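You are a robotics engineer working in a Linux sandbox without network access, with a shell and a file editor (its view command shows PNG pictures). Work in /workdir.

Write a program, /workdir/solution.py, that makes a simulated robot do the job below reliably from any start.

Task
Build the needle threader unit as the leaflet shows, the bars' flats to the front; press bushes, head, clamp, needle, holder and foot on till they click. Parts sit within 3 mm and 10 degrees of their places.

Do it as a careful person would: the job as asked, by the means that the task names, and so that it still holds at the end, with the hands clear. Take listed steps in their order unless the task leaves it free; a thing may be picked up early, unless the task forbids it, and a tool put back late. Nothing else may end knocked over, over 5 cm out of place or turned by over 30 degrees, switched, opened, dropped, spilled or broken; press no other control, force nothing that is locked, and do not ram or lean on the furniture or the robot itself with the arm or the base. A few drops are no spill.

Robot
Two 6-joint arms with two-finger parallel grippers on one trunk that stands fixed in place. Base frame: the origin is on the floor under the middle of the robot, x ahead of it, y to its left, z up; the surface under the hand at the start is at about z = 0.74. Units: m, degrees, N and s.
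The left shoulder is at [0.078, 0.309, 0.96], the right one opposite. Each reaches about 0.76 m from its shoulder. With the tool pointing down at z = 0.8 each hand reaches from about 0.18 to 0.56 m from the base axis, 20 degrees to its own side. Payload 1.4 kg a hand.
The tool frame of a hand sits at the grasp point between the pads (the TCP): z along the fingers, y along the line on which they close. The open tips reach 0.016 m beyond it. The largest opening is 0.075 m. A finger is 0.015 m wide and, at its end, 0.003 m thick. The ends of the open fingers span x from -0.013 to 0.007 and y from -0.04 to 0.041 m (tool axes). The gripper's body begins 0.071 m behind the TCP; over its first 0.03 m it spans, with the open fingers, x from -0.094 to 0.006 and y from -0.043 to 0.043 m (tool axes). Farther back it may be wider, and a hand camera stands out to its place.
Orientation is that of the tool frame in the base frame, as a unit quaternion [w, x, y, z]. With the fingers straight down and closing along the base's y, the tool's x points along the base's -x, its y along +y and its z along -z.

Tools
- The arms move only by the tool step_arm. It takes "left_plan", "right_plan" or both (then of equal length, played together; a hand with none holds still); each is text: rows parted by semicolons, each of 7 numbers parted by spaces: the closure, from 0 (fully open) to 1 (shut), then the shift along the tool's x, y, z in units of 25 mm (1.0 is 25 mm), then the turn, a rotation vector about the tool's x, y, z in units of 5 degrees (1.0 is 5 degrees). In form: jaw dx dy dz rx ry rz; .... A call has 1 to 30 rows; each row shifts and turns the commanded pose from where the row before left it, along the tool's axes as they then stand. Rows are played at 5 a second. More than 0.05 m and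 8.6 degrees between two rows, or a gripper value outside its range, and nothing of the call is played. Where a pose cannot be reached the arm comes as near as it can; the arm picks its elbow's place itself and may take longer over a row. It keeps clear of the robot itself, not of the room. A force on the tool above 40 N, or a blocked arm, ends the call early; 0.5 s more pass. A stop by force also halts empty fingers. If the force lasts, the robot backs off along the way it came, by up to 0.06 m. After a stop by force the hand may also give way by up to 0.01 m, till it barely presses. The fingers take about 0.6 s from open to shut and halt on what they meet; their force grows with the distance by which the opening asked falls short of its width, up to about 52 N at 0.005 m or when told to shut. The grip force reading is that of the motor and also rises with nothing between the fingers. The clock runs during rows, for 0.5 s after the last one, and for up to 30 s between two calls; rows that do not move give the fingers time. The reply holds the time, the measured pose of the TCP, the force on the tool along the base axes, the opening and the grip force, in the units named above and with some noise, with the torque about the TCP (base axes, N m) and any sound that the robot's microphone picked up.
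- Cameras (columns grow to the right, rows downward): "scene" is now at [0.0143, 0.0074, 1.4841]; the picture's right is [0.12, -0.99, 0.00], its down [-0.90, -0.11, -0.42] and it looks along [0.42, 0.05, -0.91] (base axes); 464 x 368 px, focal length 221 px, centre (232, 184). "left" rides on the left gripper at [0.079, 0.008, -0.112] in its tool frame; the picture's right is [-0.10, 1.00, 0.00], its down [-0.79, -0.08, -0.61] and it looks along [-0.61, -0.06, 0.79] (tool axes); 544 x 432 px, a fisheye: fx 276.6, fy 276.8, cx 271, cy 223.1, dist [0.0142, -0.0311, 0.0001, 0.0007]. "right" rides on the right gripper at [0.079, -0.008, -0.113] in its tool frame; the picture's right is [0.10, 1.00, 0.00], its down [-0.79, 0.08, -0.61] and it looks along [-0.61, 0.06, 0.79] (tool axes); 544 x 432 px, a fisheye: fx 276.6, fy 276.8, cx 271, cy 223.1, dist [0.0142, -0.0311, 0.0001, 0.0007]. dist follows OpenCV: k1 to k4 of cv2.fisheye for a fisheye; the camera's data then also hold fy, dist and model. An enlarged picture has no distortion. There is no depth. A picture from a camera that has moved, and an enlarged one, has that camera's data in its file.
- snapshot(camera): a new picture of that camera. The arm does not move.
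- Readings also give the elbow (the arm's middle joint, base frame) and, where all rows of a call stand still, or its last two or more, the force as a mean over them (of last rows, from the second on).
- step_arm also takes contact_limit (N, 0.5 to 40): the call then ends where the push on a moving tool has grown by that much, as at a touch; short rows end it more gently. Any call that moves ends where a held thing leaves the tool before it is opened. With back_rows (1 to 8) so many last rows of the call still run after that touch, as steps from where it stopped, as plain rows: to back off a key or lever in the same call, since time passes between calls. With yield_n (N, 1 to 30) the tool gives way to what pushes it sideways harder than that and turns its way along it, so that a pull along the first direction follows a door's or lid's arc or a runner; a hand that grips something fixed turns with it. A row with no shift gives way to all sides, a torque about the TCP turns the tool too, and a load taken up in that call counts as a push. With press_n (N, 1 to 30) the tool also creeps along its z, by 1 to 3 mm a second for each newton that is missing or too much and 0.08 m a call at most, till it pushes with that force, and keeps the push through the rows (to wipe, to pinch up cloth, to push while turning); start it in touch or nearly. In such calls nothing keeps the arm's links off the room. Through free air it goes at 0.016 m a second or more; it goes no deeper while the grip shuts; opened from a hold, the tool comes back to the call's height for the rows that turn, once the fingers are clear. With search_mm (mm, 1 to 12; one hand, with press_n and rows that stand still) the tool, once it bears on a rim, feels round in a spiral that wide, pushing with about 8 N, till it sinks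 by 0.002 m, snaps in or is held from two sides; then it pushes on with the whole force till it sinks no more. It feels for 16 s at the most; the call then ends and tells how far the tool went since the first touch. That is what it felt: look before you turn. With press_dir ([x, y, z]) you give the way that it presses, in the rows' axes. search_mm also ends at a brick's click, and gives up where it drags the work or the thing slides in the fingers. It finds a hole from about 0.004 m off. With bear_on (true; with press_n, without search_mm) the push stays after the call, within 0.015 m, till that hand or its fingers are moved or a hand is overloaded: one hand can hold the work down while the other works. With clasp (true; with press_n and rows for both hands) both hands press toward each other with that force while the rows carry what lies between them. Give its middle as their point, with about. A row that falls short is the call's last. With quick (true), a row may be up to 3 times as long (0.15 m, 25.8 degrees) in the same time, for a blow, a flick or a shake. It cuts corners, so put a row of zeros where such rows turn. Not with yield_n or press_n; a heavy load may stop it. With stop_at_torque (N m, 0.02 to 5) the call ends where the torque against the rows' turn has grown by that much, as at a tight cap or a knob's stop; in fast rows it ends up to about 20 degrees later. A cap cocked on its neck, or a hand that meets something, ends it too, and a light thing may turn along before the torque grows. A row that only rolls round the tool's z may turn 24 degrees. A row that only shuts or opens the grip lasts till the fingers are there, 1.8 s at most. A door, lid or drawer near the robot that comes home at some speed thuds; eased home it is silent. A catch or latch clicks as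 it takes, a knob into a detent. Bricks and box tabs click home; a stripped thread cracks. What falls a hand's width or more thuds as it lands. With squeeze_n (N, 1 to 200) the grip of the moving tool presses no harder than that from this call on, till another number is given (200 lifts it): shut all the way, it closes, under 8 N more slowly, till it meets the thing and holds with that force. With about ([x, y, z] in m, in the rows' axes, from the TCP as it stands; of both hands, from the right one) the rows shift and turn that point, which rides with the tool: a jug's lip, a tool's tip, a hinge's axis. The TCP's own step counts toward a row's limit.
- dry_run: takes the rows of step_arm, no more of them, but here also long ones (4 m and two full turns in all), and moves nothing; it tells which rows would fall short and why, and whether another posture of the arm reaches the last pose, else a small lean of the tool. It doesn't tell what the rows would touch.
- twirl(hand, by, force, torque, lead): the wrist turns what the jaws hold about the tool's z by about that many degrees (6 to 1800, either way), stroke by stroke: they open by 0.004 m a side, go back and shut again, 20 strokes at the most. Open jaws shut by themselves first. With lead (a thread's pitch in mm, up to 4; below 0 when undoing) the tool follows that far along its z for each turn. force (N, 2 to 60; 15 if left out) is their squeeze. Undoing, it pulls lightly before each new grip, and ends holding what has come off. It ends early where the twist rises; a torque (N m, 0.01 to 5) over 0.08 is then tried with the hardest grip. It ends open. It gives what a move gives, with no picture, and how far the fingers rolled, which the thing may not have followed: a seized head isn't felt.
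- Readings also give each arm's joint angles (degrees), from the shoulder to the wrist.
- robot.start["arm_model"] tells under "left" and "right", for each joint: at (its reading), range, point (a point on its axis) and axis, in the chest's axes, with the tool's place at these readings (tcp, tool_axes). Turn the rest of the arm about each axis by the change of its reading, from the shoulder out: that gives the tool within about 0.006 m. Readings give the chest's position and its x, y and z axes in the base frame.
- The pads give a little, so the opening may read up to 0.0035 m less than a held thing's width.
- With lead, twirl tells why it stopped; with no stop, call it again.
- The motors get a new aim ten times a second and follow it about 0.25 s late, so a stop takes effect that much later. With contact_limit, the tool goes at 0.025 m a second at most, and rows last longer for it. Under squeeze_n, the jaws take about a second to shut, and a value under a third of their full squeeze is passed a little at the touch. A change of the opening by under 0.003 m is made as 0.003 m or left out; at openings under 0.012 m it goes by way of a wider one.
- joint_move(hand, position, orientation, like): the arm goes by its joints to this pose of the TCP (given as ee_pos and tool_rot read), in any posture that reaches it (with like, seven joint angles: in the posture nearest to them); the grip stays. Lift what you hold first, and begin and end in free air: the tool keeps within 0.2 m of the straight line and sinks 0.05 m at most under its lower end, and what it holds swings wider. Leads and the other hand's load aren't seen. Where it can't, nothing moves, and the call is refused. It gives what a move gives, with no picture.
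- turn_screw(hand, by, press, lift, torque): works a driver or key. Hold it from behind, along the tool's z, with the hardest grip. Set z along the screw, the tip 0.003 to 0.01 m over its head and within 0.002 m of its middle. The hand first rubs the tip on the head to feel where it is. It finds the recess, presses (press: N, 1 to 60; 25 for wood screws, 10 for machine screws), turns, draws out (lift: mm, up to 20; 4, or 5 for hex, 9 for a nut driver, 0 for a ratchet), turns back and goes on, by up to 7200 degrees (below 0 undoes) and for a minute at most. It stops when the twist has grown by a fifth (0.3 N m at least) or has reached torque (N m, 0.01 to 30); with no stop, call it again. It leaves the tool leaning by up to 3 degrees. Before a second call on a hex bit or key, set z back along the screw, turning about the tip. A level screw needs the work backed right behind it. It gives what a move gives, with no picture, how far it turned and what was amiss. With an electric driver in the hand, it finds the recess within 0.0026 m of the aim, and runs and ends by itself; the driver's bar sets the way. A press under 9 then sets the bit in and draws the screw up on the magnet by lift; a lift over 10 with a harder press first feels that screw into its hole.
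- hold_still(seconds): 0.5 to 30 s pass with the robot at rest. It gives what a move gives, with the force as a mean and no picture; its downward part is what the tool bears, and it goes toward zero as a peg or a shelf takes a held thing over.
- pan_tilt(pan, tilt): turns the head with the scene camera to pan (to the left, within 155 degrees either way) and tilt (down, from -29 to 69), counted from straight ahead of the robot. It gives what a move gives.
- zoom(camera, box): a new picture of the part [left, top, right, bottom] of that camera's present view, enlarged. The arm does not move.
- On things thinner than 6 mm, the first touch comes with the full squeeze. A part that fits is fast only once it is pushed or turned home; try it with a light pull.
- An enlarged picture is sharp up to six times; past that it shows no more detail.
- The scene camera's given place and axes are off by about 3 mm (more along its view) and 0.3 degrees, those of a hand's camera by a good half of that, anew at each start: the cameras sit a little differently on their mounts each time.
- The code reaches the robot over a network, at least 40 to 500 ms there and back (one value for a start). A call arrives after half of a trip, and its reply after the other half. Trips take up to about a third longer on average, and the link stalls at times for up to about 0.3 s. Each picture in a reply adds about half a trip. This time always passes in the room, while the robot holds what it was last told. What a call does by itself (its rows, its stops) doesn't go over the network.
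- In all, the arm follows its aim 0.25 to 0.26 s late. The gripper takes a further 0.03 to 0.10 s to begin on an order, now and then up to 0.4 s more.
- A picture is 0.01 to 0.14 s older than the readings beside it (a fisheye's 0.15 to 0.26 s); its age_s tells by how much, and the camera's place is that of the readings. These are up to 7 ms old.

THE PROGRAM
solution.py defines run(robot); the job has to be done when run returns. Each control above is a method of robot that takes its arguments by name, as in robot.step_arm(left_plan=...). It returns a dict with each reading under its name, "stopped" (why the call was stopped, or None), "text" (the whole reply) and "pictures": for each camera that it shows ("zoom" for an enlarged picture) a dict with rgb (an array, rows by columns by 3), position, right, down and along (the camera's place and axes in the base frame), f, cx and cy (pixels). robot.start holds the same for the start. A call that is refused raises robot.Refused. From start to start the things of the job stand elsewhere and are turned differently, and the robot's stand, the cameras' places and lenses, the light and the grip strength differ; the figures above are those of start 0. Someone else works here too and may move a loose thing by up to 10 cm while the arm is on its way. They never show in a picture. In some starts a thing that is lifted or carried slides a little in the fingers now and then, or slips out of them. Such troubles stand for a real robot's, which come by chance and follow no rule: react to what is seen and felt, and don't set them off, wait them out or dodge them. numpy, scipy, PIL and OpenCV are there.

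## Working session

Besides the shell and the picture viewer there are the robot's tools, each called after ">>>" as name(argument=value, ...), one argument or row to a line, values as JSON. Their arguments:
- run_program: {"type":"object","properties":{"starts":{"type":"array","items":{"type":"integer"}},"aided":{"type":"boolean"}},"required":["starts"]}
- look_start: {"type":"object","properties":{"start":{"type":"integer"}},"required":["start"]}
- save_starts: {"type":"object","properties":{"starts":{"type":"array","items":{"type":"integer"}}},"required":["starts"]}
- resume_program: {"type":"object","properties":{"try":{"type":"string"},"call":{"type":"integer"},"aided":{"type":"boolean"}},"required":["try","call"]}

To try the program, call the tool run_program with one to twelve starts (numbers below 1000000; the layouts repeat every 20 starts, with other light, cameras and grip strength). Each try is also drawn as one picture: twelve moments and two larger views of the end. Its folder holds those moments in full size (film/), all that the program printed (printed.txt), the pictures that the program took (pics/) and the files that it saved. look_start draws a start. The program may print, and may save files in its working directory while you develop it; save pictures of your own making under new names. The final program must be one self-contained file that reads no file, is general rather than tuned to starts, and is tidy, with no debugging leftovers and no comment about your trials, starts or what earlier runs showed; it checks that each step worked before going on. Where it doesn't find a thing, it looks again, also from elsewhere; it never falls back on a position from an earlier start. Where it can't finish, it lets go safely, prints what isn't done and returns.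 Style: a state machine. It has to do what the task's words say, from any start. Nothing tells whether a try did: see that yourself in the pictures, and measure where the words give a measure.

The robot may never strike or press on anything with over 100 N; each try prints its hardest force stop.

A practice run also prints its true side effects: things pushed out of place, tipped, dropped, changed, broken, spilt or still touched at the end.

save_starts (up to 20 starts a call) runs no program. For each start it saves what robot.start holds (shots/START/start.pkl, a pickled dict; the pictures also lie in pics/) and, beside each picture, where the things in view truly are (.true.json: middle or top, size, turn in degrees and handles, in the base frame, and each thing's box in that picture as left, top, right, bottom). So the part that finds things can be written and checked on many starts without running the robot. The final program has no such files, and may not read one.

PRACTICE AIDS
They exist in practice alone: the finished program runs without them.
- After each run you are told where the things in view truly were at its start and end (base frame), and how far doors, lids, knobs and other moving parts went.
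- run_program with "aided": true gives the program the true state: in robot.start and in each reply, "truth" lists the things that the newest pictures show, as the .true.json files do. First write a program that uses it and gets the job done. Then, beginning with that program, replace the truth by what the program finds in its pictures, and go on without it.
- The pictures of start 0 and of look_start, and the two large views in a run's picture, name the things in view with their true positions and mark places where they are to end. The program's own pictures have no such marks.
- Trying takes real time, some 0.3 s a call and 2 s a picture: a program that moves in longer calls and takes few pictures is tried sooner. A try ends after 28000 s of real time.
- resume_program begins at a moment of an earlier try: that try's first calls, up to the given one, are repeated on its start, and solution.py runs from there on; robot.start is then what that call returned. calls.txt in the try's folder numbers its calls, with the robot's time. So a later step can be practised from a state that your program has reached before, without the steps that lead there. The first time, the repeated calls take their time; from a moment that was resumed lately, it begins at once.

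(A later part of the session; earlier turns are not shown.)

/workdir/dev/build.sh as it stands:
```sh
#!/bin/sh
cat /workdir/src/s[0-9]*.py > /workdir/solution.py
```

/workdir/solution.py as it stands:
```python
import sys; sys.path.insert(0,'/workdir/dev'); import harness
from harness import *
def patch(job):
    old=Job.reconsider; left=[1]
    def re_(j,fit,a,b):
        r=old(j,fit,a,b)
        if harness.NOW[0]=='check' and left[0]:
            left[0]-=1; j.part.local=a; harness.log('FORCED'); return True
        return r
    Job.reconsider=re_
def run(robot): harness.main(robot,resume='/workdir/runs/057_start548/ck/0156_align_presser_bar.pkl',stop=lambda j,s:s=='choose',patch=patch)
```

View /tmp/a.png

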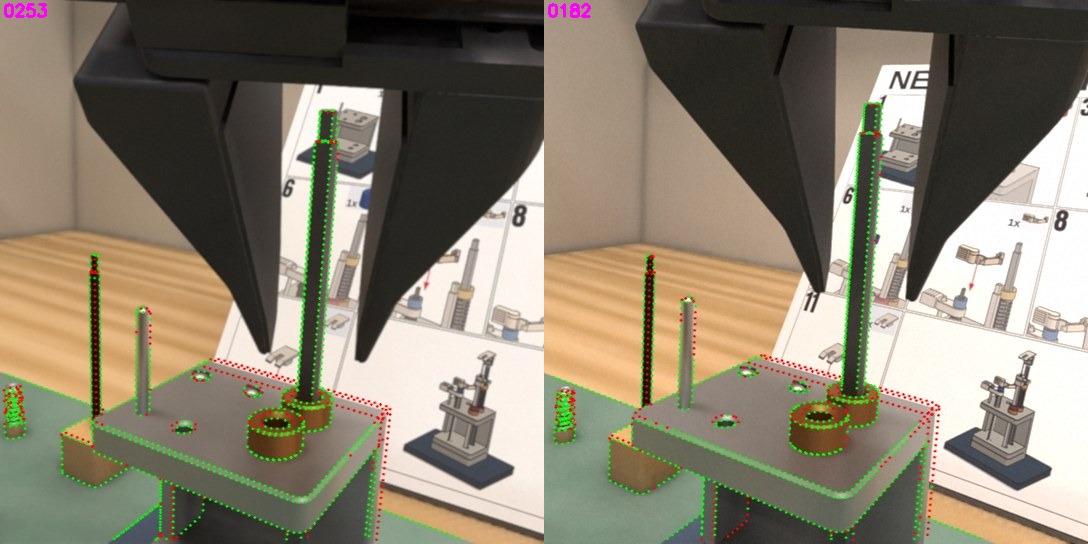

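```bash
cd /workdir; sh dev/build.sh; cp solution.py dev/v059.py; python3 -m py_compile solution.py && wc -l solution.py; awk 'length>135' solution.py | wc -l; grep -nE "open\(|pickle|truth|/workdir|TODO|debug|start [0-9]" solution.py | head; diff dev/v053.py solution.py | head -90; sed -n 1,30p solution.py
```

```text
2011 solution.py
0
1501a1502
> SOCKET = 9      # how much too high a rod stands that has missed its lower hole
1585a1587,1601
>     def reconsider(self, fit, start, cov):
>         """Fits the part to the same picture from another start; keeps that pose if it shows clearly better, and tells so."""
>         part = self.part
>         first, old = (part.local, part.cov), Fit(fit.views, [part], fit.obstacles, [part])
>         part.local, part.cov = start, cov
>         new = Fit(fit.views, [part], fit.obstacles, [part])
>         new.solve()
>         second, step = (part.local, new.cov), step_between(first[0], part.local)
>         gained = new.support([part], step)
>         part.local = first[0]
>         lost = old.support([part], step)
>         better = gained[0] > lost[0] + 0.1 + 3 / (min(gained[1], lost[1]) + 1)
>         part.local, part.cov = second if better else first
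>         return better
> 
1592,1603c1608,1614
<         steady, other = part.local, Fit(fit.views, [part], fit.obstacles, [part])
<         part.local, part.cov = self.hold[0], self.hold[1] + sliding_spread(steady)
<         sliding = Fit(fit.views, [part], fit.obstacles, [part])
<         sliding.solve()
<         slid, step = part.local, step_between(steady, part.local)
<         gained = sliding.support([part], step)
<         part.local = steady
<         lost = other.support([part], step)
<         if gained[0] > lost[0] + 0.1 + 3 / (min(gained[1], lost[1]) + 1):
<             part.local, self.hold = slid, (slid, sliding.cov + spread(0.3, 0.6))
<             return sliding.support([part])[0]
<         return other.support([part])[0]
---
>         if self.reconsider(fit, self.hold[0], self.hold[1] + sliding_spread(part.local)):
>             self.hold = part.local, part.cov + spread(0.3, 0.6)
>         fit.resample()
>         return fit.support([part])[0]
> 
>     def feel_rim(self, pushed=False):
>         """A part that bears on the gate's rim tells what the camera judges worst: how far away it is.
1605,1606c1616,1617
<     def feel_rim(self):
<         """A part that bears on the gate's rim tells what the camera judges worst: how far away it is."""
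---
>         One that seems just past the gate may be jammed in it, unless a push or several attempts have got it no farther.
>         """
1608c1619,1620
<         if error > 0 or error < -2.5 and part in self.bench.rods and self.place.fitting:
---
>         least = -3 if pushed or self.misses % MISSES == 2 else 0
>         if error > least or error < -2.5 and part in self.bench.rods and self.place.fitting:
1904c1916,1919
<         return self.release if hand.clicks > 0 or self.depth() < 0.55 * part.gate else self.back_off
---
>         if hand.clicks > 0 or self.depth() < 0.55 * part.gate:
>             return self.release
>         self.feel_rim(pushed=True)
>         return self.back_off
1939a1955,1956
>         if part in self.bench.rods:
>             self.reconsider(fit, stepped(part.local, np.r_[SOCKET * UP, 0, 0, 0]), spread([0.3, 0.3, 1], [1, 1, 3]))
"""Builds the needle threader unit in the leaflet's order.

The head's camera finds the board. From then on the edges of a model of the kit are fitted to
the pictures of the hands' cameras; that tells where each hand truly is and how it holds a
part. The state machine, Job, takes one part after the other: it finds the part, grips it,
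lines it up over its seat, lowers or presses it home, and checks that it is there.
"""
import re
from itertools import islice, product

import numpy as np
import cv2
from scipy.linalg import block_diag
from scipy.spatial import ConvexHull
from scipy.spatial.transform import Rotation

DEG = np.pi / 180
UP = np.array([0.0, 0.0, 1.0])


# ---------------------------------------------------------------- poses (mm, radians)

def pose(place=(0, 0, 0), axes=None):
    result = np.eye(4)
    result[:3, 3] = place
    if axes is not None:
        result[:3, :3] = axes
    return result
```

>>> run_program(
  starts=[552,553,554,555,556,557,558,559,560,564,568,571],
)

```text
start 552: the program ran to its end; ended at 1345 s after 648 calls; force stops 0; side effects: none; picture: runs/059_start552/film.png
truly, at the start (base frame, m): threader shaft middle [0.52, 0.14, 0.812], turned -90.0 degrees; needle bar middle [0.521, -0.13, 0.818], turned -90.0 degrees; presser bar middle [0.521, -0.195, 0.835], turned -90.0 degrees; oil ring middle [0.45, -0.13, 0.764], turned -90.0 degrees; presser spring middle [0.45, -0.195, 0.778], turned -90.0 degrees; presser collar middle [0.45, -0.26, 0.765], turned -90.0 degrees; return spring middle [0.52, 0.205, 0.772], turned -90.0 degrees; threader lever middle [0.45, 0.155, 0.766], turned -90.0 degrees; stop collar middle [0.45, 0.23, 0.765], turned -90.0 degrees; bronze bush middle [0.546, 0.232, 0.761], turned -4.0 degrees; bronze bush middle [0.292, 0.009, 0.761], turned 31.0 degrees; threader head middle [0.394, 0.136, 0.767], turned -90.0 degrees; needle clamp middle [0.39, -0.136, 0.77], turned -90.0 degrees; foot holder middle [0.388, -0.195, 0.771], turned -90.0 degrees; zigzag foot middle [0.385, -0.26, 0.765], turned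 -90.0 degrees; head frame middle [0.45, 0.005, 0.818], turned -90.0 degrees
truly, at the end (base frame, m): threader shaft middle [0.442, 0.021, 0.838], turned -89.0 degrees; needle bar middle [0.449, -0.007, 0.844], turned -91.0 degrees; presser bar middle [0.467, -0.007, 0.861], turned -90.0 degrees; oil ring middle [0.448, -0.007, 0.861], turned -105.0 degrees; presser spring middle [0.467, -0.007, 0.874], turned -105.0 degrees; presser collar middle [0.467, -0.007, 0.895], turned -83.0 degrees; return spring middle [0.442, 0.021, 0.86], turned -165.0 degrees; threader lever middle [0.442, 0.036, 0.876], turned -92.0 degrees; stop collar middle [0.442, 0.022, 0.883], turned -120.0 degrees; bronze bush middle [0.448, -0.007, 0.849], turned -33.0 degrees; bronze bush middle [0.467, -0.007, 0.849], turned 20.0 degrees; threader head middle [0.446, 0.018, 0.893], turned -89.0 degrees; needle clamp middle [0.448, -0.014, 0.91], turned -90.0 degrees; machine needle middle [0.448, -0.007, 0.931], turned -90.0 degrees; foot holder middle [0.465, -0.007, 0.944], turned -90.0 degrees; zigzag foot middle [0.453, -0.007, 0.952], turned -90.0 degrees
All parts are fitted.

start 553: the program ran to its end; ended at 846 s after 486 calls; force stops 0; side effects: none; picture: runs/059_start553/film.png
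truly, at the start (base frame, m): threader shaft middle [0.42, 0.24, 0.812], turned -90.0 degrees; needle bar middle [0.421, -0.03, 0.818], turned -90.0 degrees; presser bar middle [0.421, -0.095, 0.835], turned -90.0 degrees; oil ring middle [0.35, -0.03, 0.764], turned -90.0 degrees; presser spring middle [0.35, -0.095, 0.778], turned -90.0 degrees; presser collar middle [0.35, -0.16, 0.765], turned -90.0 degrees; return spring middle [0.42, 0.305, 0.772], turned -90.0 degrees; threader lever middle [0.35, 0.255, 0.766], turned -90.0 degrees; stop collar middle [0.35, 0.33, 0.765], turned -90.0 degrees; bronze bush middle [0.507, 0.235, 0.748], turned -146.0 degrees; bronze bush middle [0.409, 0.003, 0.761], turned -22.0 degrees; threader head middle [0.295, 0.236, 0.767], turned -90.0 degrees; needle clamp middle [0.29, -0.036, 0.77], turned -90.0 degrees; foot holder middle [0.288, -0.095, 0.771], turned -90.0 degrees; zigzag foot middle [0.285, -0.16, 0.765], turned -90.0 degrees; head frame middle [0.35, 0.105, 0.818], turned -90.0 degrees
truly, at the end (base frame, m): threader shaft middle [0.42, 0.24, 0.812], turned -90.0 degrees; needle bar middle [0.42, -0.03, 0.818], turned -90.0 degrees; presser bar middle [0.421, -0.095, 0.835], turned -90.0 degrees; oil ring middle [0.35, -0.03, 0.764], turned -90.0 degrees; presser spring middle [0.35, -0.095, 0.778], turned -90.0 degrees; presser collar middle [0.35, -0.16, 0.765], turned -90.0 degrees; return spring middle [0.42, 0.305, 0.772], turned -90.0 degrees; threader lever middle [0.35, 0.255, 0.766], turned -90.0 degrees; stop collar middle [0.35, 0.33, 0.765], turned -90.0 degrees; bronze bush middle [0.196, 0.206, 0.761], turned -32.0 degrees; bronze bush middle [0.367, 0.093, 0.849], turned -101.0 degrees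; threader head middle [0.295, 0.236, 0.767], turned -90.0 degrees; foot holder middle [0.288, -0.095, 0.771], turned -90.0 degrees; zigzag foot middle [0.285, -0.16, 0.765], turned -90.0 degrees
Not done: front bush, presser bar, needle bar, shaft, presser spring, return spring, oil ring, lever, presser collar, stop collar, head, clamp, needle, holder, foot

start 554: the program ran to its end; ended at 1313 s after 660 calls; force stops 0; side effects: none; picture: runs/059_start554/film.png
truly, at the start (base frame, m): threader shaft middle [0.47, 0.29, 0.812], turned -90.0 degrees; needle bar middle [0.471, 0.02, 0.818], turned -90.0 degrees; presser bar middle [0.471, -0.045, 0.835], turned -90.0 degrees; oil ring middle [0.4, 0.02, 0.764], turned -90.0 degrees; presser spring middle [0.4, -0.045, 0.778], turned -90.0 degrees; presser collar middle [0.4, -0.11, 0.765], turned -90.0 degrees; return spring middle [0.47, 0.355, 0.772], turned -90.0 degrees; threader lever middle [0.4, 0.305, 0.766], turned -90.0 degrees; stop collar middle [0.4, 0.38, 0.765], turned -90.0 degrees; bronze bush middle [0.312, 0.349, 0.761], turned -128.0 degrees; bronze bush middle [0.305, 0.387, 0.761], turned 135.0 degrees; threader head middle [0.344, 0.286, 0.767], turned -90.0 degrees; needle clamp middle [0.34, 0.014, 0.77], turned -90.0 degrees; foot holder middle [0.338, -0.045, 0.771], turned -90.0 degrees; zigzag foot middle [0.335, -0.11, 0.765], turned -90.0 degrees; head frame middle [0.4, 0.155, 0.818], turned -90.0 degrees
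truly, at the end (base frame, m): threader shaft middle [0.392, 0.171, 0.838], turned -90.0 degrees; needle bar middle [0.399, 0.143, 0.844], turned -89.0 degrees; presser bar middle [0.417, 0.143, 0.861], turned -89.0 degrees; oil ring middle [0.398, 0.143, 0.861], turned -60.0 degrees; presser spring middle [0.417, 0.143, 0.874], turned -60.0 degrees; presser collar middle [0.417, 0.143, 0.895], turned -60.0 degrees; return spring middle [0.392, 0.171, 0.86], turned 166.0 degrees; threader lever middle [0.392, 0.186, 0.876], turned -91.0 degrees; stop collar middle [0.392, 0.172, 0.883], turned -158.0 degrees; bronze bush middle [0.417, 0.143, 0.849], turned -159.0 degrees; bronze bush middle [0.398, 0.143, 0.849], turned 89.0 degrees; threader head middle [0.397, 0.168, 0.893], turned -89.0 degrees; needle clamp middle [0.398, 0.137, 0.91], turned -89.0 degrees; machine needle middle [0.398, 0.143, 0.931], turned -89.0 degrees; foot holder middle [0.415, 0.143, 0.944], turned -89.0 degrees; zigzag foot middle [0.403, 0.143, 0.952], turned -89.0 degrees
All parts are fitted.

start 555: the program ran to its end; ended at 1533 s after 702 calls; force stops 0; side effects: none; picture: runs/059_start555/film.png
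truly, at the start (base frame, m): threader shaft middle [0.42, 0.14, 0.812], turned -90.0 degrees; needle bar middle [0.421, -0.13, 0.818], turned -90.0 degrees; presser bar middle [0.421, -0.195, 0.835], turned -90.0 degrees; oil ring middle [0.35, -0.13, 0.764], turned -90.0 degrees; presser spring middle [0.35, -0.195, 0.778], turned -90.0 degrees; presser collar middle [0.35, -0.26, 0.765], turned -90.0 degrees; return spring middle [0.42, 0.205, 0.772], turned -90.0 degrees; threader lever middle [0.35, 0.155, 0.766], turned -90.0 degrees; stop collar middle [0.35, 0.23, 0.765], turned -90.0 degrees; bronze bush middle [0.486, -0.071, 0.748], turned 15.0 degrees; bronze bush middle [0.367, -0.095, 0.761], turned 57.0 degrees; threader head middle [0.295, 0.136, 0.767], turned -90.0 degrees; needle clamp middle [0.29, -0.136, 0.77], turned -90.0 degrees; foot holder middle [0.288, -0.195, 0.771], turned -90.0 degrees; zigzag foot middle [0.285, -0.26, 0.765], turned -90.0 degrees; head frame middle [0.35, 0.005, 0.818], turned -90.0 degrees
truly, at the end (base frame, m): threader shaft middle [0.342, 0.021, 0.838], turned -90.0 degrees; needle bar middle [0.349, -0.007, 0.844], turned -90.0 degrees; presser bar middle [0.367, -0.007, 0.861], turned -90.0 degrees; oil ring middle [0.348, -0.007, 0.861], turned -106.0 degrees; presser spring middle [0.367, -0.007, 0.874], turned -104.0 degrees; presser collar middle [0.367, -0.007, 0.895], turned -89.0 degrees; return spring middle [0.341, 0.022, 0.86], turned -169.0 degrees; threader lever middle [0.342, 0.036, 0.876], turned -93.0 degrees; stop collar middle [0.342, 0.022, 0.883], turned -123.0 degrees; bronze bush middle [0.348, -0.007, 0.849], turned 36.0 degrees; bronze bush middle [0.367, -0.007, 0.849], turned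 62.0 degrees; threader head middle [0.346, 0.018, 0.893], turned -89.0 degrees; needle clamp middle [0.348, -0.014, 0.91], turned -89.0 degrees; machine needle middle [0.348, -0.007, 0.931], turned -90.0 degrees; foot holder middle [0.364, -0.007, 0.944], turned -90.0 degrees; zigzag foot middle [0.353, -0.007, 0.952], turned -90.0 degrees
All parts are fitted.

start 556: the program ran to its end; ended at 1383 s after 662 calls; force stops 0; side effects: none; picture: runs/059_start556/film.png
truly, at the start (base frame, m): threader shaft middle [0.47, 0.09, 0.812], turned -90.0 degrees; needle bar middle [0.471, -0.18, 0.818], turned -90.0 degrees; presser bar middle [0.471, -0.245, 0.835], turned -90.0 degrees; oil ring middle [0.4, -0.18, 0.764], turned -90.0 degrees; presser spring middle [0.4, -0.245, 0.778], turned -90.0 degrees; presser collar middle [0.4, -0.31, 0.765], turned -90.0 degrees; return spring middle [0.47, 0.155, 0.772], turned -90.0 degrees; threader lever middle [0.4, 0.105, 0.766], turned -90.0 degrees; stop collar middle [0.4, 0.18, 0.765], turned -90.0 degrees; bronze bush middle [0.498, 0.019, 0.761], turned -63.0 degrees; bronze bush middle [0.291, -0.102, 0.761], turned -47.0 degrees; threader head middle [0.345, 0.086, 0.767], turned -90.0 degrees; needle clamp middle [0.34, -0.186, 0.77], turned -90.0 degrees; foot holder middle [0.338, -0.245, 0.771], turned -90.0 degrees; zigzag foot middle [0.335, -0.31, 0.765], turned -90.0 degrees; head frame middle [0.4, -0.045, 0.818], turned -90.0 degrees
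truly, at the end (base frame, m): threader shaft middle [0.393, -0.029, 0.838], turned -94.0 degrees; needle bar middle [0.399, -0.057, 0.844], turned -90.0 degrees; presser bar middle [0.417, -0.057, 0.861], turned -90.0 degrees; oil ring middle [0.398, -0.057, 0.86], turned -90.0 degrees; presser spring middle [0.417, -0.057, 0.874], turned -105.0 degrees; presser collar middle [0.417, -0.057, 0.895], turned -72.0 degrees; return spring middle [0.392, -0.029, 0.86], turned -167.0 degrees; threader lever middle [0.392, -0.014, 0.876], turned -91.0 degrees; stop collar middle [0.392, -0.028, 0.883], turned -112.0 degrees; bronze bush middle [0.398, -0.057, 0.848], turned -31.0 degrees; bronze bush middle [0.417, -0.057, 0.849], turned -62.0 degrees; threader head middle [0.397, -0.032, 0.893], turned -90.0 degrees; needle clamp middle [0.398, -0.064, 0.91], turned -90.0 degrees; machine needle middle [0.398, -0.057, 0.931], turned -89.0 degrees; foot holder middle [0.415, -0.057, 0.944], turned -91.0 degrees; zigzag foot middle [0.403, -0.057, 0.953], turned -89.0 degrees
All parts are fitted.

start 557: the program ran to its end; ended at 1284 s after 659 calls; force stops 0; side effects: none; picture: runs/059_start557/film.png
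truly, at the start (base frame, m): threader shaft middle [0.42, 0.09, 0.812], turned -90.0 degrees; needle bar middle [0.421, -0.18, 0.818], turned -90.0 degrees; presser bar middle [0.421, -0.245, 0.835], turned -90.0 degrees; oil ring middle [0.35, -0.18, 0.764], turned -90.0 degrees; presser spring middle [0.35, -0.245, 0.778], turned -90.0 degrees; presser collar middle [0.35, -0.31, 0.765], turned -90.0 degrees; return spring middle [0.42, 0.155, 0.772], turned -90.0 degrees; threader lever middle [0.35, 0.105, 0.766], turned -90.0 degrees; stop collar middle [0.35, 0.18, 0.765], turned -90.0 degrees; bronze bush middle [0.399, 0.119, 0.761], turned 164.0 degrees; bronze bush middle [0.21, -0.044, 0.761], turned 79.0 degrees; threader head middle [0.295, 0.086, 0.767], turned -90.0 degrees; needle clamp middle [0.29, -0.186, 0.77], turned -90.0 degrees; foot holder middle [0.288, -0.245, 0.771], turned -90.0 degrees; zigzag foot middle [0.285, -0.31, 0.765], turned -90.0 degrees; head frame middle [0.35, -0.045, 0.818], turned -90.0 degrees
truly, at the end (base frame, m): threader shaft middle [0.342, -0.029, 0.838], turned -90.0 degrees; needle bar middle [0.349, -0.057, 0.844], turned -90.0 degrees; presser bar middle [0.367, -0.057, 0.861], turned -92.0 degrees; oil ring middle [0.348, -0.057, 0.861], turned -105.0 degrees; presser spring middle [0.367, -0.057, 0.874], turned -90.0 degrees; presser collar middle [0.367, -0.057, 0.895], turned -75.0 degrees; return spring middle [0.342, -0.029, 0.86], turned -153.0 degrees; threader lever middle [0.342, -0.014, 0.875], turned -93.0 degrees; stop collar middle [0.342, -0.028, 0.883], turned -106.0 degrees; bronze bush middle [0.348, -0.057, 0.849], turned -179.0 degrees; bronze bush middle [0.367, -0.057, 0.849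], turned 32.0 degrees; threader head middle [0.346, -0.032, 0.893], turned -91.0 degrees; needle clamp middle [0.348, -0.064, 0.91], turned -90.0 degrees; machine needle middle [0.348, -0.057, 0.931], turned -90.0 degrees; foot holder middle [0.364, -0.057, 0.944], turned -91.0 degrees; zigzag foot middle [0.352, -0.057, 0.952], turned -89.0 degrees
All parts are fitted.

start 558: the program ran to its end; ended at 1537 s after 782 calls; force stops 1, the hardest at 40 N; side effects: none; picture: runs/059_start558/film.png
truly, at the start (base frame, m): threader shaft middle [0.57, 0.24, 0.812], turned -90.0 degrees; needle bar middle [0.571, -0.03, 0.818], turned -90.0 degrees; presser bar middle [0.571, -0.095, 0.835], turned -90.0 degrees; oil ring middle [0.5, -0.03, 0.764], turned -90.0 degrees; presser spring middle [0.5, -0.095, 0.778], turned -90.0 degrees; presser collar middle [0.5, -0.16, 0.765], turned -90.0 degrees; threader lever middle [0.5, 0.255, 0.766], turned -90.0 degrees; stop collar middle [0.5, 0.33, 0.765], turned -90.0 degrees; bronze bush middle [0.58, 0.019, 0.761], turned -111.0 degrees; bronze bush middle [0.328, 0.066, 0.761], turned -56.0 degrees; threader head middle [0.445, 0.236, 0.767], turned -90.0 degrees; needle clamp middle [0.44, -0.036, 0.77], turned -90.0 degrees; foot holder middle [0.438, -0.095, 0.771], turned -90.0 degrees; zigzag foot middle [0.435, -0.16, 0.765], turned -90.0 degrees
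truly, at the end (base frame, m): threader shaft middle [0.493, 0.121, 0.838], turned -89.0 degrees; needle bar middle [0.498, 0.093, 0.844], turned -90.0 degrees; presser bar middle [0.517, 0.093, 0.861], turned -91.0 degrees; oil ring middle [0.498, 0.093, 0.861], turned -60.0 degrees; presser spring middle [0.517, 0.093, 0.874], turned -45.0 degrees; presser collar middle [0.517, 0.093, 0.895], turned -45.0 degrees; return spring middle [0.492, 0.121, 0.86], turned 179.0 degrees; threader lever middle [0.492, 0.136, 0.876], turned -91.0 degrees; stop collar middle [0.492, 0.122, 0.883], turned -136.0 degrees; bronze bush middle [0.498, 0.093, 0.849], turned -126.0 degrees; bronze bush middle [0.517, 0.093, 0.849], turned -41.0 degrees; threader head middle [0.497, 0.118, 0.893], turned -89.0 degrees; needle clamp middle [0.498, 0.086, 0.91], turned -89.0 degrees; machine needle middle [0.498, 0.093, 0.931], turned -85.0 degrees; foot holder middle [0.514, 0.093, 0.944], turned -90.0 degrees; zigzag foot middle [0.503, 0.093, 0.953], turned -91.0 degrees
grasp was cut short: the front bush is not between the fingers
grasp was cut short: stopped in row 1 (left hand): the force on the tool passed its limit at 40 N (the readings are from after the stop); the commanded pose is now the measured one
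All parts are fitted.

start 559: the program ran to its end; ended at 1421 s after 658 calls; force stops 0; side effects: none; picture: runs/059_start559/film.png
truly, at the start (base frame, m): threader shaft middle [0.57, 0.29, 0.812], turned -90.0 degrees; needle bar middle [0.571, 0.02, 0.818], turned -90.0 degrees; presser bar middle [0.571, -0.045, 0.835], turned -90.0 degrees; oil ring middle [0.5, 0.02, 0.764], turned -90.0 degrees; presser spring middle [0.5, -0.045, 0.778], turned -90.0 degrees; presser collar middle [0.5, -0.11, 0.765], turned -90.0 degrees; threader lever middle [0.5, 0.305, 0.766], turned -90.0 degrees; stop collar middle [0.5, 0.38, 0.765], turned -90.0 degrees; bronze bush middle [0.347, 0.312, 0.761], turned -14.0 degrees; threader head middle [0.444, 0.286, 0.767], turned -90.0 degrees; needle clamp middle [0.44, 0.014, 0.77], turned -90.0 degrees; foot holder middle [0.438, -0.045, 0.771], turned -90.0 degrees; zigzag foot middle [0.435, -0.11, 0.765], turned -90.0 degrees
truly, at the end (base frame, m): threader shaft middle [0.492, 0.171, 0.838], turned -90.0 degrees; needle bar middle [0.498, 0.143, 0.844], turned -90.0 degrees; presser bar middle [0.517, 0.143, 0.861], turned -90.0 degrees; oil ring middle [0.498, 0.143, 0.861], turned -61.0 degrees; presser spring middle [0.517, 0.143, 0.874], turned -42.0 degrees; presser collar middle [0.517, 0.143, 0.895], turned -61.0 degrees; return spring middle [0.492, 0.171, 0.86], turned -178.0 degrees; threader lever middle [0.492, 0.186, 0.876], turned -92.0 degrees; stop collar middle [0.491, 0.172, 0.883], turned -151.0 degrees; bronze bush middle [0.498, 0.143, 0.849], turned -155.0 degrees; bronze bush middle [0.517, 0.143, 0.849], turned -27.0 degrees; threader head middle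 [0.496, 0.168, 0.893], turned -89.0 degrees; needle clamp middle [0.498, 0.137, 0.91], turned -89.0 degrees; machine needle middle [0.498, 0.143, 0.931], turned -90.0 degrees; foot holder middle [0.514, 0.143, 0.944], turned -89.0 degrees; zigzag foot middle [0.503, 0.143, 0.953], turned -88.0 degrees
All parts are fitted.

start 560: the program ran to its end; ended at 1504 s after 782 calls; force stops 0; side effects: none; picture: runs/059_start560/film.png
truly, at the start (base frame, m): threader shaft middle [0.42, 0.14, 0.812], turned -90.0 degrees; needle bar middle [0.421, -0.13, 0.818], turned -90.0 degrees; presser bar middle [0.421, -0.195, 0.835], turned -90.0 degrees; oil ring middle [0.35, -0.13, 0.764], turned -90.0 degrees; presser spring middle [0.35, -0.195, 0.778], turned -90.0 degrees; presser collar middle [0.35, -0.26, 0.765], turned -90.0 degrees; return spring middle [0.42, 0.205, 0.772], turned -90.0 degrees; threader lever middle [0.35, 0.155, 0.766], turned -90.0 degrees; stop collar middle [0.35, 0.23, 0.765], turned -90.0 degrees; bronze bush middle [0.452, -0.088, 0.761], turned 123.0 degrees; bronze bush middle [0.453, 0.095, 0.761], turned -6.0 degrees; threader head middle [0.295, 0.136, 0.767], turned -90.0 degrees; needle clamp middle [0.29, -0.136, 0.77], turned -90.0 degrees; machine needle middle [0.23, -0.13, 0.772], turned -90.0 degrees; foot holder middle [0.288, -0.195, 0.771], turned -90.0 degrees; zigzag foot middle [0.285, -0.26, 0.765], turned -90.0 degrees
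truly, at the end (base frame, m): threader shaft middle [0.342, 0.021, 0.838], turned -90.0 degrees; needle bar middle [0.349, -0.007, 0.844], turned -90.0 degrees; presser bar middle [0.368, -0.007, 0.861], turned -92.0 degrees; oil ring middle [0.348, -0.007, 0.861], turned -104.0 degrees; presser spring middle [0.367, -0.007, 0.874], turned -89.0 degrees; presser collar middle [0.367, -0.007, 0.895], turned -75.0 degrees; return spring middle [0.342, 0.022, 0.86], turned -166.0 degrees; threader lever middle [0.342, 0.036, 0.876], turned -92.0 degrees; stop collar middle [0.342, 0.022, 0.883], turned -112.0 degrees; bronze bush middle [0.367, -0.007, 0.849], turned 137.0 degrees; bronze bush middle [0.348, -0.007, 0.849], turned 10.0 degrees; threader head middle [0.346, 0.018, 0.893], turned -88.0 degrees; needle clamp middle [0.348, -0.014, 0.91], turned -91.0 degrees; machine needle middle [0.348, -0.007, 0.931], turned -90.0 degrees; foot holder middle [0.365, -0.007, 0.944], turned -91.0 degrees; zigzag foot middle [0.353, -0.007, 0.952], turned -90.0 degrees
All parts are fitted.

start 564: the program ran to its end; ended at 1227 s after 618 calls; force stops 0; side effects: none; picture: runs/059_start564/film.png
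truly, at the start (base frame, m): threader shaft middle [0.57, 0.24, 0.812], turned -90.0 degrees; needle bar middle [0.571, -0.03, 0.818], turned -90.0 degrees; presser bar middle [0.571, -0.095, 0.835], turned -90.0 degrees; oil ring middle [0.5, -0.03, 0.764], turned -90.0 degrees; presser spring middle [0.5, -0.095, 0.778], turned -90.0 degrees; presser collar middle [0.5, -0.16, 0.765], turned -90.0 degrees; threader lever middle [0.5, 0.255, 0.766], turned -90.0 degrees; stop collar middle [0.5, 0.33, 0.765], turned -90.0 degrees; bronze bush middle [0.55, 0.357, 0.761], turned -161.0 degrees; bronze bush middle [0.403, 0.009, 0.761], turned -150.0 degrees; threader head middle [0.445, 0.236, 0.767], turned -90.0 degrees; needle clamp middle [0.44, -0.036, 0.77], turned -90.0 degrees; foot holder middle [0.438, -0.095, 0.771], turned -90.0 degrees; zigzag foot middle [0.435, -0.16, 0.765], turned -90.0 degrees
truly, at the end (base frame, m): threader shaft middle [0.492, 0.121, 0.838], turned -91.0 degrees; needle bar middle [0.499, 0.093, 0.844], turned -90.0 degrees; presser bar middle [0.517, 0.093, 0.861], turned -91.0 degrees; oil ring middle [0.498, 0.093, 0.861], turned -59.0 degrees; presser spring middle [0.517, 0.093, 0.874], turned -45.0 degrees; presser collar middle [0.517, 0.093, 0.895], turned -60.0 degrees; return spring middle [0.492, 0.121, 0.86], turned 179.0 degrees; threader lever middle [0.492, 0.136, 0.876], turned -93.0 degrees; stop collar middle [0.491, 0.122, 0.883], turned -138.0 degrees; bronze bush middle [0.498, 0.093, 0.849], turned 169.0 degrees; bronze bush middle [0.517, 0.093, 0.849], turned -121.0 degrees; threader head middle [0.496, 0.118, 0.893], turned -89.0 degrees; needle clamp middle [0.498, 0.086, 0.91], turned -90.0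 degrees; machine needle middle [0.498, 0.093, 0.931], turned -91.0 degrees; foot holder middle [0.514, 0.093, 0.944], turned -90.0 degrees; zigzag foot middle [0.503, 0.093, 0.953], turned -89.0 degrees
All parts are fitted.

start 568: the program ran to its end; ended at 1283 s after 699 calls; force stops 0; side effects: none; picture: runs/059_start568/film.png
truly, at the start (base frame, m): threader shaft middle [0.57, 0.14, 0.812], turned -90.0 degrees; needle bar middle [0.571, -0.13, 0.818], turned -90.0 degrees; presser bar middle [0.571, -0.195, 0.835], turned -90.0 degrees; oil ring middle [0.5, -0.13, 0.764], turned -90.0 degrees; presser spring middle [0.5, -0.195, 0.778], turned -90.0 degrees; presser collar middle [0.5, -0.26, 0.765], turned -90.0 degrees; return spring middle [0.57, 0.205, 0.772], turned -90.0 degrees; threader lever middle [0.5, 0.155, 0.766], turned -90.0 degrees; stop collar middle [0.5, 0.23, 0.765], turned -90.0 degrees; bronze bush middle [0.394, 0.079, 0.761], turned -95.0 degrees; threader head middle [0.445, 0.136, 0.767], turned -90.0 degrees; needle clamp middle [0.44, -0.136, 0.77], turned -90.0 degrees; foot holder middle [0.438, -0.195, 0.771], turned -90.0 degrees; zigzag foot middle [0.435, -0.26, 0.765], turned -90.0 degrees
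truly, at the end (base frame, m): threader shaft middle [0.492, 0.021, 0.838], turned -87.0 degrees; needle bar middle [0.499, -0.007, 0.844], turned -90.0 degrees; presser bar middle [0.517, -0.007, 0.861], turned -91.0 degrees; oil ring middle [0.498, -0.007, 0.861], turned -104.0 degrees; presser spring middle [0.517, -0.007, 0.874], turned -105.0 degrees; presser collar middle [0.517, -0.007, 0.895], turned -74.0 degrees; return spring middle [0.492, 0.021, 0.86], turned -166.0 degrees; threader lever middle [0.492, 0.036, 0.876], turned -92.0 degrees; stop collar middle [0.492, 0.022, 0.883], turned -120.0 degrees; bronze bush middle [0.498, -0.007, 0.849], turned 63.0 degrees; bronze bush middle [0.517, -0.007, 0.849], turned -110.0 degrees; threader head middle [0.497, 0.018, 0.893], turned -89.0 degrees; needle clamp middle [0.498, -0.014, 0.91], turned -90.0 degrees; machine needle middle [0.498, -0.007, 0.931], turned -92.0 degrees; foot holder middle [0.514, -0.007, 0.944], turned -90.0 degrees; zigzag foot middle [0.503, -0.007, 0.952], turned -90.0 degrees
All parts are fitted.

start 571: the program ran to its end; ended at 1230 s after 643 calls; force stops 0; side effects: none; picture: runs/059_start571/film.png
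truly, at the start (base frame, m): threader shaft middle [0.42, 0.29, 0.812], turned -90.0 degrees; needle bar middle [0.421, 0.02, 0.818], turned -90.0 degrees; presser bar middle [0.421, -0.045, 0.835], turned -90.0 degrees; oil ring middle [0.35, 0.02, 0.764], turned -90.0 degrees; presser spring middle [0.35, -0.045, 0.778], turned -90.0 degrees; presser collar middle [0.35, -0.11, 0.765], turned -90.0 degrees; return spring middle [0.42, 0.355, 0.772], turned -90.0 degrees; threader lever middle [0.35, 0.305, 0.766], turned -90.0 degrees; stop collar middle [0.35, 0.38, 0.765], turned -90.0 degrees; bronze bush middle [0.386, 0.278, 0.761], turned 62.0 degrees; bronze bush middle [0.231, 0.145, 0.761], turned -18.0 degrees; threader head middle [0.294, 0.286, 0.767], turned -90.0 degrees; needle clamp middle [0.29, 0.014, 0.77], turned -90.0 degrees; foot holder middle [0.288, -0.045, 0.771], turned -90.0 degrees; zigzag foot middle [0.285, -0.11, 0.765], turned -90.0 degrees; head frame middle [0.35, 0.155, 0.818], turned -90.0 degrees
truly, at the end (base frame, m): threader shaft middle [0.342, 0.171, 0.838], turned -90.0 degrees; needle bar middle [0.349, 0.143, 0.844], turned -90.0 degrees; presser bar middle [0.367, 0.143, 0.861], turned -89.0 degrees; oil ring middle [0.348, 0.143, 0.861], turned -45.0 degrees; presser spring middle [0.367, 0.143, 0.874], turned -60.0 degrees; presser collar middle [0.367, 0.143, 0.895], turned -45.0 degrees; return spring middle [0.341, 0.171, 0.86], turned 165.0 degrees; threader lever middle [0.342, 0.186, 0.876], turned -92.0 degrees; stop collar middle [0.341, 0.172, 0.883], turned -149.0 degrees; bronze bush middle [0.348, 0.143, 0.849], turned 13.0 degrees; bronze bush middle [0.367, 0.143, 0.849], turned 35.0 degrees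; threader head middle [0.346, 0.168, 0.893], turned -89.0 degrees; needle clamp middle [0.348, 0.137, 0.91], turned -90.0 degrees; machine needle middle [0.348, 0.143, 0.931], turned -90.0 degrees; foot holder middle [0.364, 0.143, 0.944], turned -90.0 degrees; zigzag foot middle [0.353, 0.143, 0.952], turned -90.0 degrees
All parts are fitted.
```

```bash
cd /workdir; ls runs/059_start553 runs/059_start553/film; awk '{print $1,$2,$3,$4,$5}' runs/059_start553/calls.txt | sed -n '1,3p'; cut -c1-60 runs/059_start553/calls.txt | awk 'NR>60 && NR<200' | awk '{printf "%s:%s ", $1, substr($4,1,4)}'; echo; sed -n 145,249p src/s7*
```

```text
runs/059_start553:
calls.txt
film
film.png
pics
printed.txt
solution.py

runs/059_start553/film:
00_0s.png
01_32s.png
02_88s.png
03_133s.png
04_190s.png
05_272s.png
06_390s.png
07_488s.png
08_610s.png
09_678s.png
10_791s.png
11_846s.png
1 1.5 s joint_move 
2 3.3 s joint_move 
3 4.4 s pan_tilt 
61:snap 62:zoom 63:zoom 64:step 65:step 66:step 67:step 68:step 69:zoom 70:step 71:step 72:zoom 73:step 74:step 75:step 76:snap 77:zoom 78:step 79:step 80:step 81:zoom 82:step 83:step 84:step 85:step 86:step 87:step 88:step 89:step 90:step 91:step 92:step 93:zoom 94:join 95:step 96:step 97:step 98:snap 99:zoom 100:zoom 101:join 102:step 103:step 104:snap 105:zoom 106:zoom 107:step 108:step 109:zoom 110:step 111:step 112:step 113:zoom 114:step 115:step 116:step 117:snap 118:zoom 119:step 120:step 121:step 122:step 123:step 124:step 125:step 126:zoom 127:step 128:step 129:step 130:step 131:step 132:step 133:join 134:step 135:step 136:step 137:snap 138:zoom 139:zoom 140:join 141:step 142:step 143:snap 144:zoom 145:zoom 146:step 147:step 148:step 149:zoom 150:step 151:step 152:step 153:zoom 154:step 155:step 156:step 157:snap 158:zoom 159:step 160:step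 161:step 162:step 163:step 164:step 165:step 166:zoom 167:step 168:step 169:step 170:step 171:step 172:join 173:step 174:step 175:snap 176:zoom 177:step 178:pan_ 179:snap 180:zoom 181:zoom 182:zoom 183:zoom 184:zoom 185:zoom 186:join 187:step 188:step 189:snap 190:zoom 191:step 192:pan_ 193:snap 194:zoom 195:zoom 196:zoom 197:zoom 198:zoom 199:zoom 
                         for T in (raised(self.tool, self.rise), self.tool))
            self.cost += self.find_way_out(space) + 4 * hidden


def cheapest(pairs, space):
    """Yields the possible pairs of stations, given as (extra cost, pick, place), the best first."""
    while pairs := [pair for pair in pairs if pair[1].cost + pair[2].cost < np.inf]:
        best = _, pick, place = min(pairs, key=lambda pair: pair[0] + pair[1].cost + pair[2].cost)
        if pick.checked and place.checked:
            pairs.remove(best)
            yield pick, place
        else:
            (place if pick.checked else pick).check(space)


def plan_transfer(bench, hands, part, space, start):
    """The best pair of stations for taking the upright part from start to its seat, or None."""
    seat, pairs = bench.frame.world() @ part.seat, []
    for hand in hands:
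        for lean in (0, 4, 8, 12, 16, 20, 25, 30, 35, 40, 45, 50):
            picks = [Station(hand, part, start, grip_pose(part, yaw, lean), part.lift) for yaw in part.yaws or space.yaws]
            places = [Station(hand, part, seat, grip_pose(part, yaw, lean), part.gate + 12, True)
                      for yaw in part.yaws or range(-180, 180, 15)]
            combined = zip(picks, places) if part.yaws else ((a, b) for a in picks if a.cost < np.inf for b in places)
            pairs += [(((lean - 25) / 18) ** 2, a, b) for a, b in combined]
    return next(cheapest(pairs, space), None)


def loose_grips(part, start, space):
    """Grips on a part in any resting pose, in its axes, each with how far it is off the middle; the fingers close along the floor."""
    if tilt(start) < 15:
        return [(0, grip_pose(part, yaw, lean)) for yaw in part.yaws or space.yaws for lean in (0, 10, 20, 30, 40, 50)]
    heading, floor = np.arctan2(start[1, 2], start[0, 2]) / DEG, carry(start, part.shape.points)[:, 2].min()
    grips = []
    for yaw in range(-180, 180, 15) if tilt(start) > 165 else heading + np.arange(0, 360, 90):
        for lean, ahead, above in product(range(-32, 46, 7), *([(0, 3, 6), (2, 5)] if space.tight else [(0,), (2,)])):
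            axes = tool_axes(yaw, lean)
            if abs(start[:3, 2] @ axes[:, 1]) < 0.5:
                middle = np.minimum(part.grip + 2.4 * UP, part.shape.bounds[1] - 3.4 * UP)
            else:
                middle = sum(part.shape.bounds) / 2
            tool = pose(carry(start, middle) - axes @ [1.3, 0, 11] + np.cross(axes[:, 1], UP) * ahead, axes)
            lowest = carry(tool, [(-3.6, 0, 15.5), (6.2, 0, 15.5)])[:, 2].min()
            grips.append((ahead + above, inverse(start) @ raised(tool, max(floor + above - lowest, 0))))
    return grips


def landing_cost(grip, lean):
    """What speaks against letting go of a part with the hand leaning so: it should come to stand, or else to lie."""
    angle = tilt(tool_axes(0, lean) @ grip[:3, :3].T)
    return angle / 5 if angle < 16 else LYING + abs(angle - 78) / 8 if 45 < angle < 120 else np.inf


def relay_picks(hands, part, space, start, limit=np.inf):
    """Yields the stations for picking up a part that is to be set down again, the most promising first."""
    picks = []
    for off, grip in loose_grips(part, start, space):
        cost = min(landing_cost(grip, lean) for lean in LANDING_LEANS)
        stations = [Station(hand, part, start, grip, part.lift) for hand in hands if cost < limit]
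        picks += [(cost + off / 2, pick, pick) for pick in stations]
    return (pick for pick, _ in cheapest(picks, space))


def plan_relay(bench, hands, part, space, start):
    """The best pair of stations for setting the part down on the board, more upright or handier than it is, or None."""
    radius = 15 + np.ptp(part.shape.points[:, :2], axis=0).max() / 2
    grid = np.mgrid[-155:101:25, -275:276:25, 0:1].reshape(3, -1).T + MAT * UP
    spots = [spot for spot in carry(bench.board.local, grid) if space.clear(spot + 6 * UP, radius)]
    for pick in islice(relay_picks(hands, part, space, start), 6):
        hand, grip, pairs = pick.hand, pick.grip, []
        handy = np.array([330, 150 * hand.side, BOARD_HEIGHT])
        for spot in sorted(spots, key=lambda spot: np.linalg.norm(spot - handy))[:60:4]:
            bearing = np.arctan2(spot[1] - 300 * hand.side, spot[0] - 60) / DEG
            for yaw in bearing + np.array([0, -50, 50, -95, 95]):
                for lean in sorted(LANDING_LEANS, key=lambda lean: landing_cost(grip, lean))[:4]:
                    place = pose(spot, tool_axes(yaw, lean) @ grip[:3, :3].T)
                    place = raised(place, spot[2] - carry(place, part.shape.points)[:, 2].min())
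                    cost = landing_cost(grip, lean) + np.linalg.norm(spot - handy) / 100
                    pairs.append((cost, pick, Station(hand, part, place, grip, 20)))
        tried = []
        for _, place in cheapest(pairs, space):
            rest = settled(part, place.place)
            if all(np.abs(rest - other)[:3, 3].max() > 30 or rest[:3, 2] @ other[:3, 2] < 0.9 for other in tried):
                if tilt(rest) < 15:
                    onward = plan_transfer(bench, hands, part, space, rest)
                else:
                    onward = any(relay_picks(hands, part, space, rest, LYING))
                if onward:
                    return pick, place
                tried.append(rest)
            if len(tried) > 4:
                break
    return None


def plan_move(bench, hands, part):
    """The stations for the part's next move: to its seat if that can be, and with room to spare if that can be."""
    start = part.world()
    for loose in bench.rods:
        loose.local = loose.seat if loose.done else loose.local
    for space in Space(bench.obstacles(part)), Space(bench.obstacles(part), tight=True):
        stations = tilt(start) < 15 and plan_transfer(bench, hands, part, space, start) or plan_relay(bench, hands, part, space, start)
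        if stations:
            return stations
    return None
```

View /workdir/runs/059_start553/film.png

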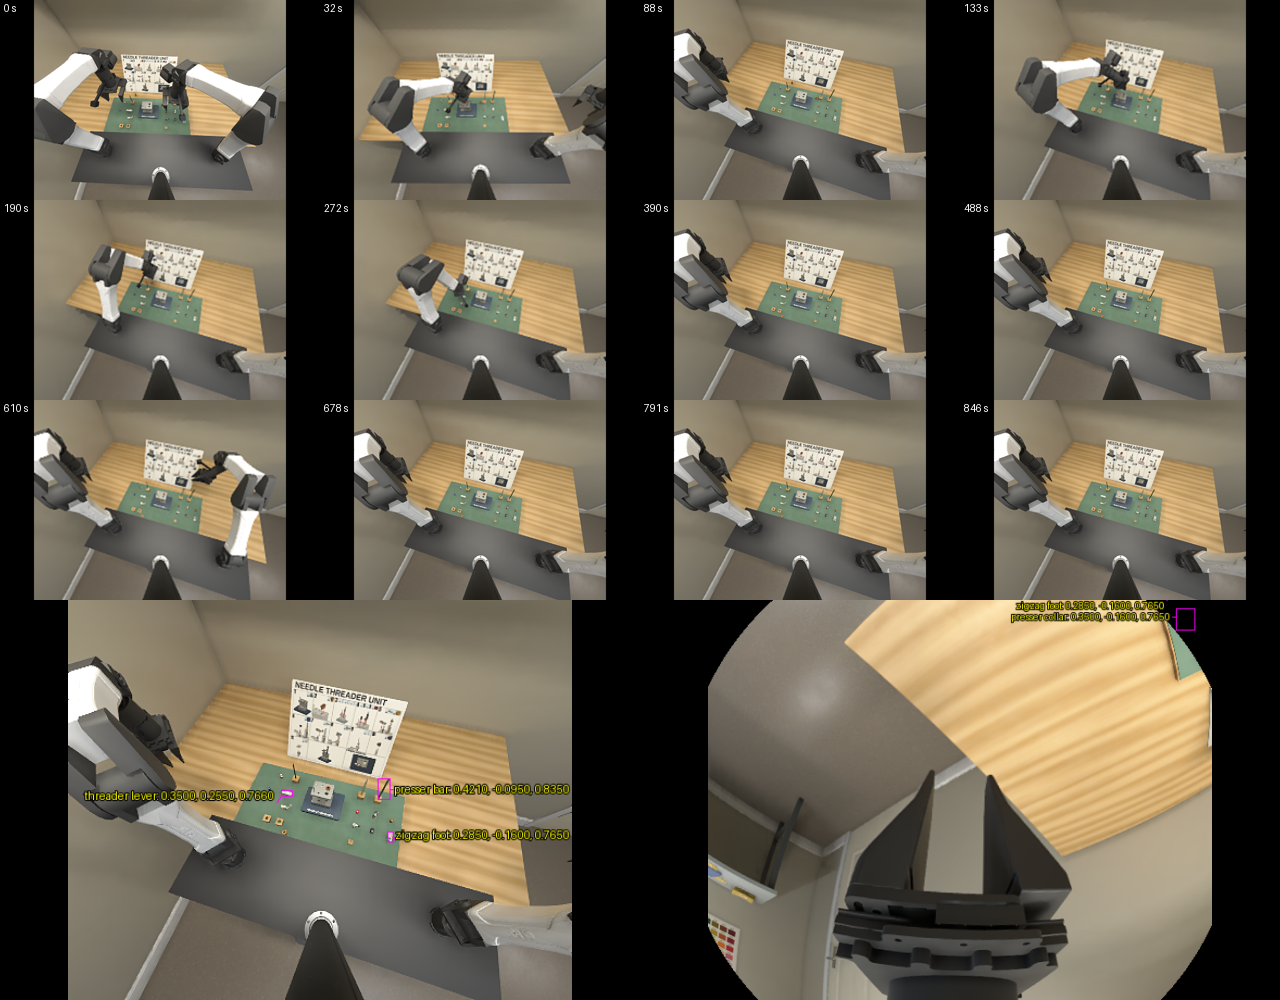

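```bash
cd /workdir; ls runs/059_start553/pics | grep png | tr '\n' ' ' | cut -c1-1500; echo; cat dev/pv.py | head -14; cut -c1-60 runs/059_start553/calls.txt | awk 'NR>=200' | awk '{printf "%s", substr($4,1,2) " "}' | cut -c1-900
```

```text
000_left.png 000_right.png 000_scene.png 004_scene.png 005_zoom.png 008_zoom.png 012_zoom.png 014_left.png 017_left.png 021_left.png 022_zoom.png 028_zoom.png 035_zoom.png 039_zoom.png 043_right.png 045_right.png 049_right.png 050_zoom.png 055_zoom.png 062_scene.png 063_zoom.png 064_zoom.png 065_zoom.png 066_zoom.png 067_zoom.png 068_zoom.png 075_left.png 076_zoom.png 077_zoom.png 085_zoom.png 088_zoom.png 094_left.png 095_zoom.png 100_zoom.png 114_zoom.png 121_left.png 122_zoom.png 123_zoom.png 128_left.png 129_zoom.png 130_zoom.png 133_zoom.png 138_zoom.png 143_left.png 144_zoom.png 152_zoom.png 165_left.png 166_zoom.png 167_zoom.png 172_left.png 173_zoom.png 174_zoom.png 178_zoom.png 183_zoom.png 187_left.png 188_zoom.png 197_zoom.png 207_left.png 208_zoom.png 212_scene.png 213_zoom.png 214_zoom.png 215_zoom.png 216_zoom.png 217_zoom.png 218_zoom.png 222_left.png 223_zoom.png 227_scene.png 228_zoom.png 229_zoom.png 230_zoom.png 231_zoom.png 232_zoom.png 233_zoom.png 235_left.png 236_zoom.png 237_zoom.png 238_zoom.png 239_zoom.png 240_zoom.png 242_left.png 243_zoom.png 244_zoom.png 245_zoom.png 246_zoom.png 247_zoom.png 253_right.png 254_zoom.png 257_scene.png 258_zoom.png 259_zoom.png 260_zoom.png 261_zoom.png 262_zoom.png 263_zoom.png 265_scene.png 266_zoom.png 267_zoom.png 268_zoom.png 269_zoom.png 270_zoom.png 271_zoom.png 273_left.png 274_zoom.png 275_zoom.png 276_zoom.png 277_zoom.png 278_zoom.png 280_left.png 281_zoom.png 282_zoom.png 283_zoom.png 284_zoom.png 285_zo

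#!/usr/bin/env python3
# pv.py run cols index...: raw hand pictures by their number
import sys,glob,cv2,numpy as np
d=glob.glob(f'/workdir/runs/{sys.argv[1]}*')[0]; cols=int(sys.argv[2]); ims=[]
for n in sys.argv[3:]:
    f=sorted(glob.glob(d+'/pics/*.png'),key=lambda p:abs(int(p.split('/')[-1].split('_')[0])-int(n)))[0]
    im=cv2.imread(f)[::-1,::-1]; im=cv2.resize(im,(400,int(400*im.shape[0]/im.shape[1])),interpolation=cv2.INTER_AREA); cv2.putText(im,f.split('/')[-1][:-4],(3,16),0,0.55,(255,0,255),2); ims.append(im)
H=max(i.shape[0] for i in ims);W=400
M=np.zeros((H*((len(ims)+cols-1)//cols),W*cols,3),np.uint8)
for k,i in enumerate(ims): M[(k//cols)*H:(k//cols)*H+i.shape[0],(k%cols)*W:(k%cols)*W+i.shape[1]]=i
cv2.imwrite('/tmp/a.png',M)
st sn zo zo zo zo zo st sn zo zo zo zo zo st jo st st sn zo st pa sn zo zo zo zo zo zo pa sn zo zo zo zo zo zo st sn zo zo zo zo zo st sn zo zo zo zo zo jo st st st sn zo st pa sn zo zo zo zo zo zo pa sn zo zo zo zo zo zo st sn zo zo zo zo zo st sn zo zo zo zo zo st pa sn zo zo zo zo zo zo st sn zo zo zo zo zo st sn zo zo zo zo zo st jo st st st sn zo st st pa sn zo zo zo zo zo zo st sn zo zo zo zo zo st sn zo zo zo zo zo st st st sn zo zo zo zo zo jo st st st sn zo st st pa sn zo zo zo zo zo zo st sn zo zo zo zo zo st sn zo zo zo zo zo st jo st st st sn zo st st pa sn zo zo zo zo zo zo st sn zo zo zo zo zo st sn zo zo zo zo zo st jo st st st sn zo st st pa sn zo zo zo zo zo zo st sn zo zo zo zo zo st sn zo zo zo zo zo jo st st sn zo st pa sn zo zo zo zo zo zo st sn zo zo zo zo zo st sn zo zo zo zo zo jo st st st sn zo st st pa sn zo zo zo zo zo zo 
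```

```bash
cd /workdir; python3 dev/pv.py 059_start553 3 173 197 207 208 222 223
```

```text
(no output)
```

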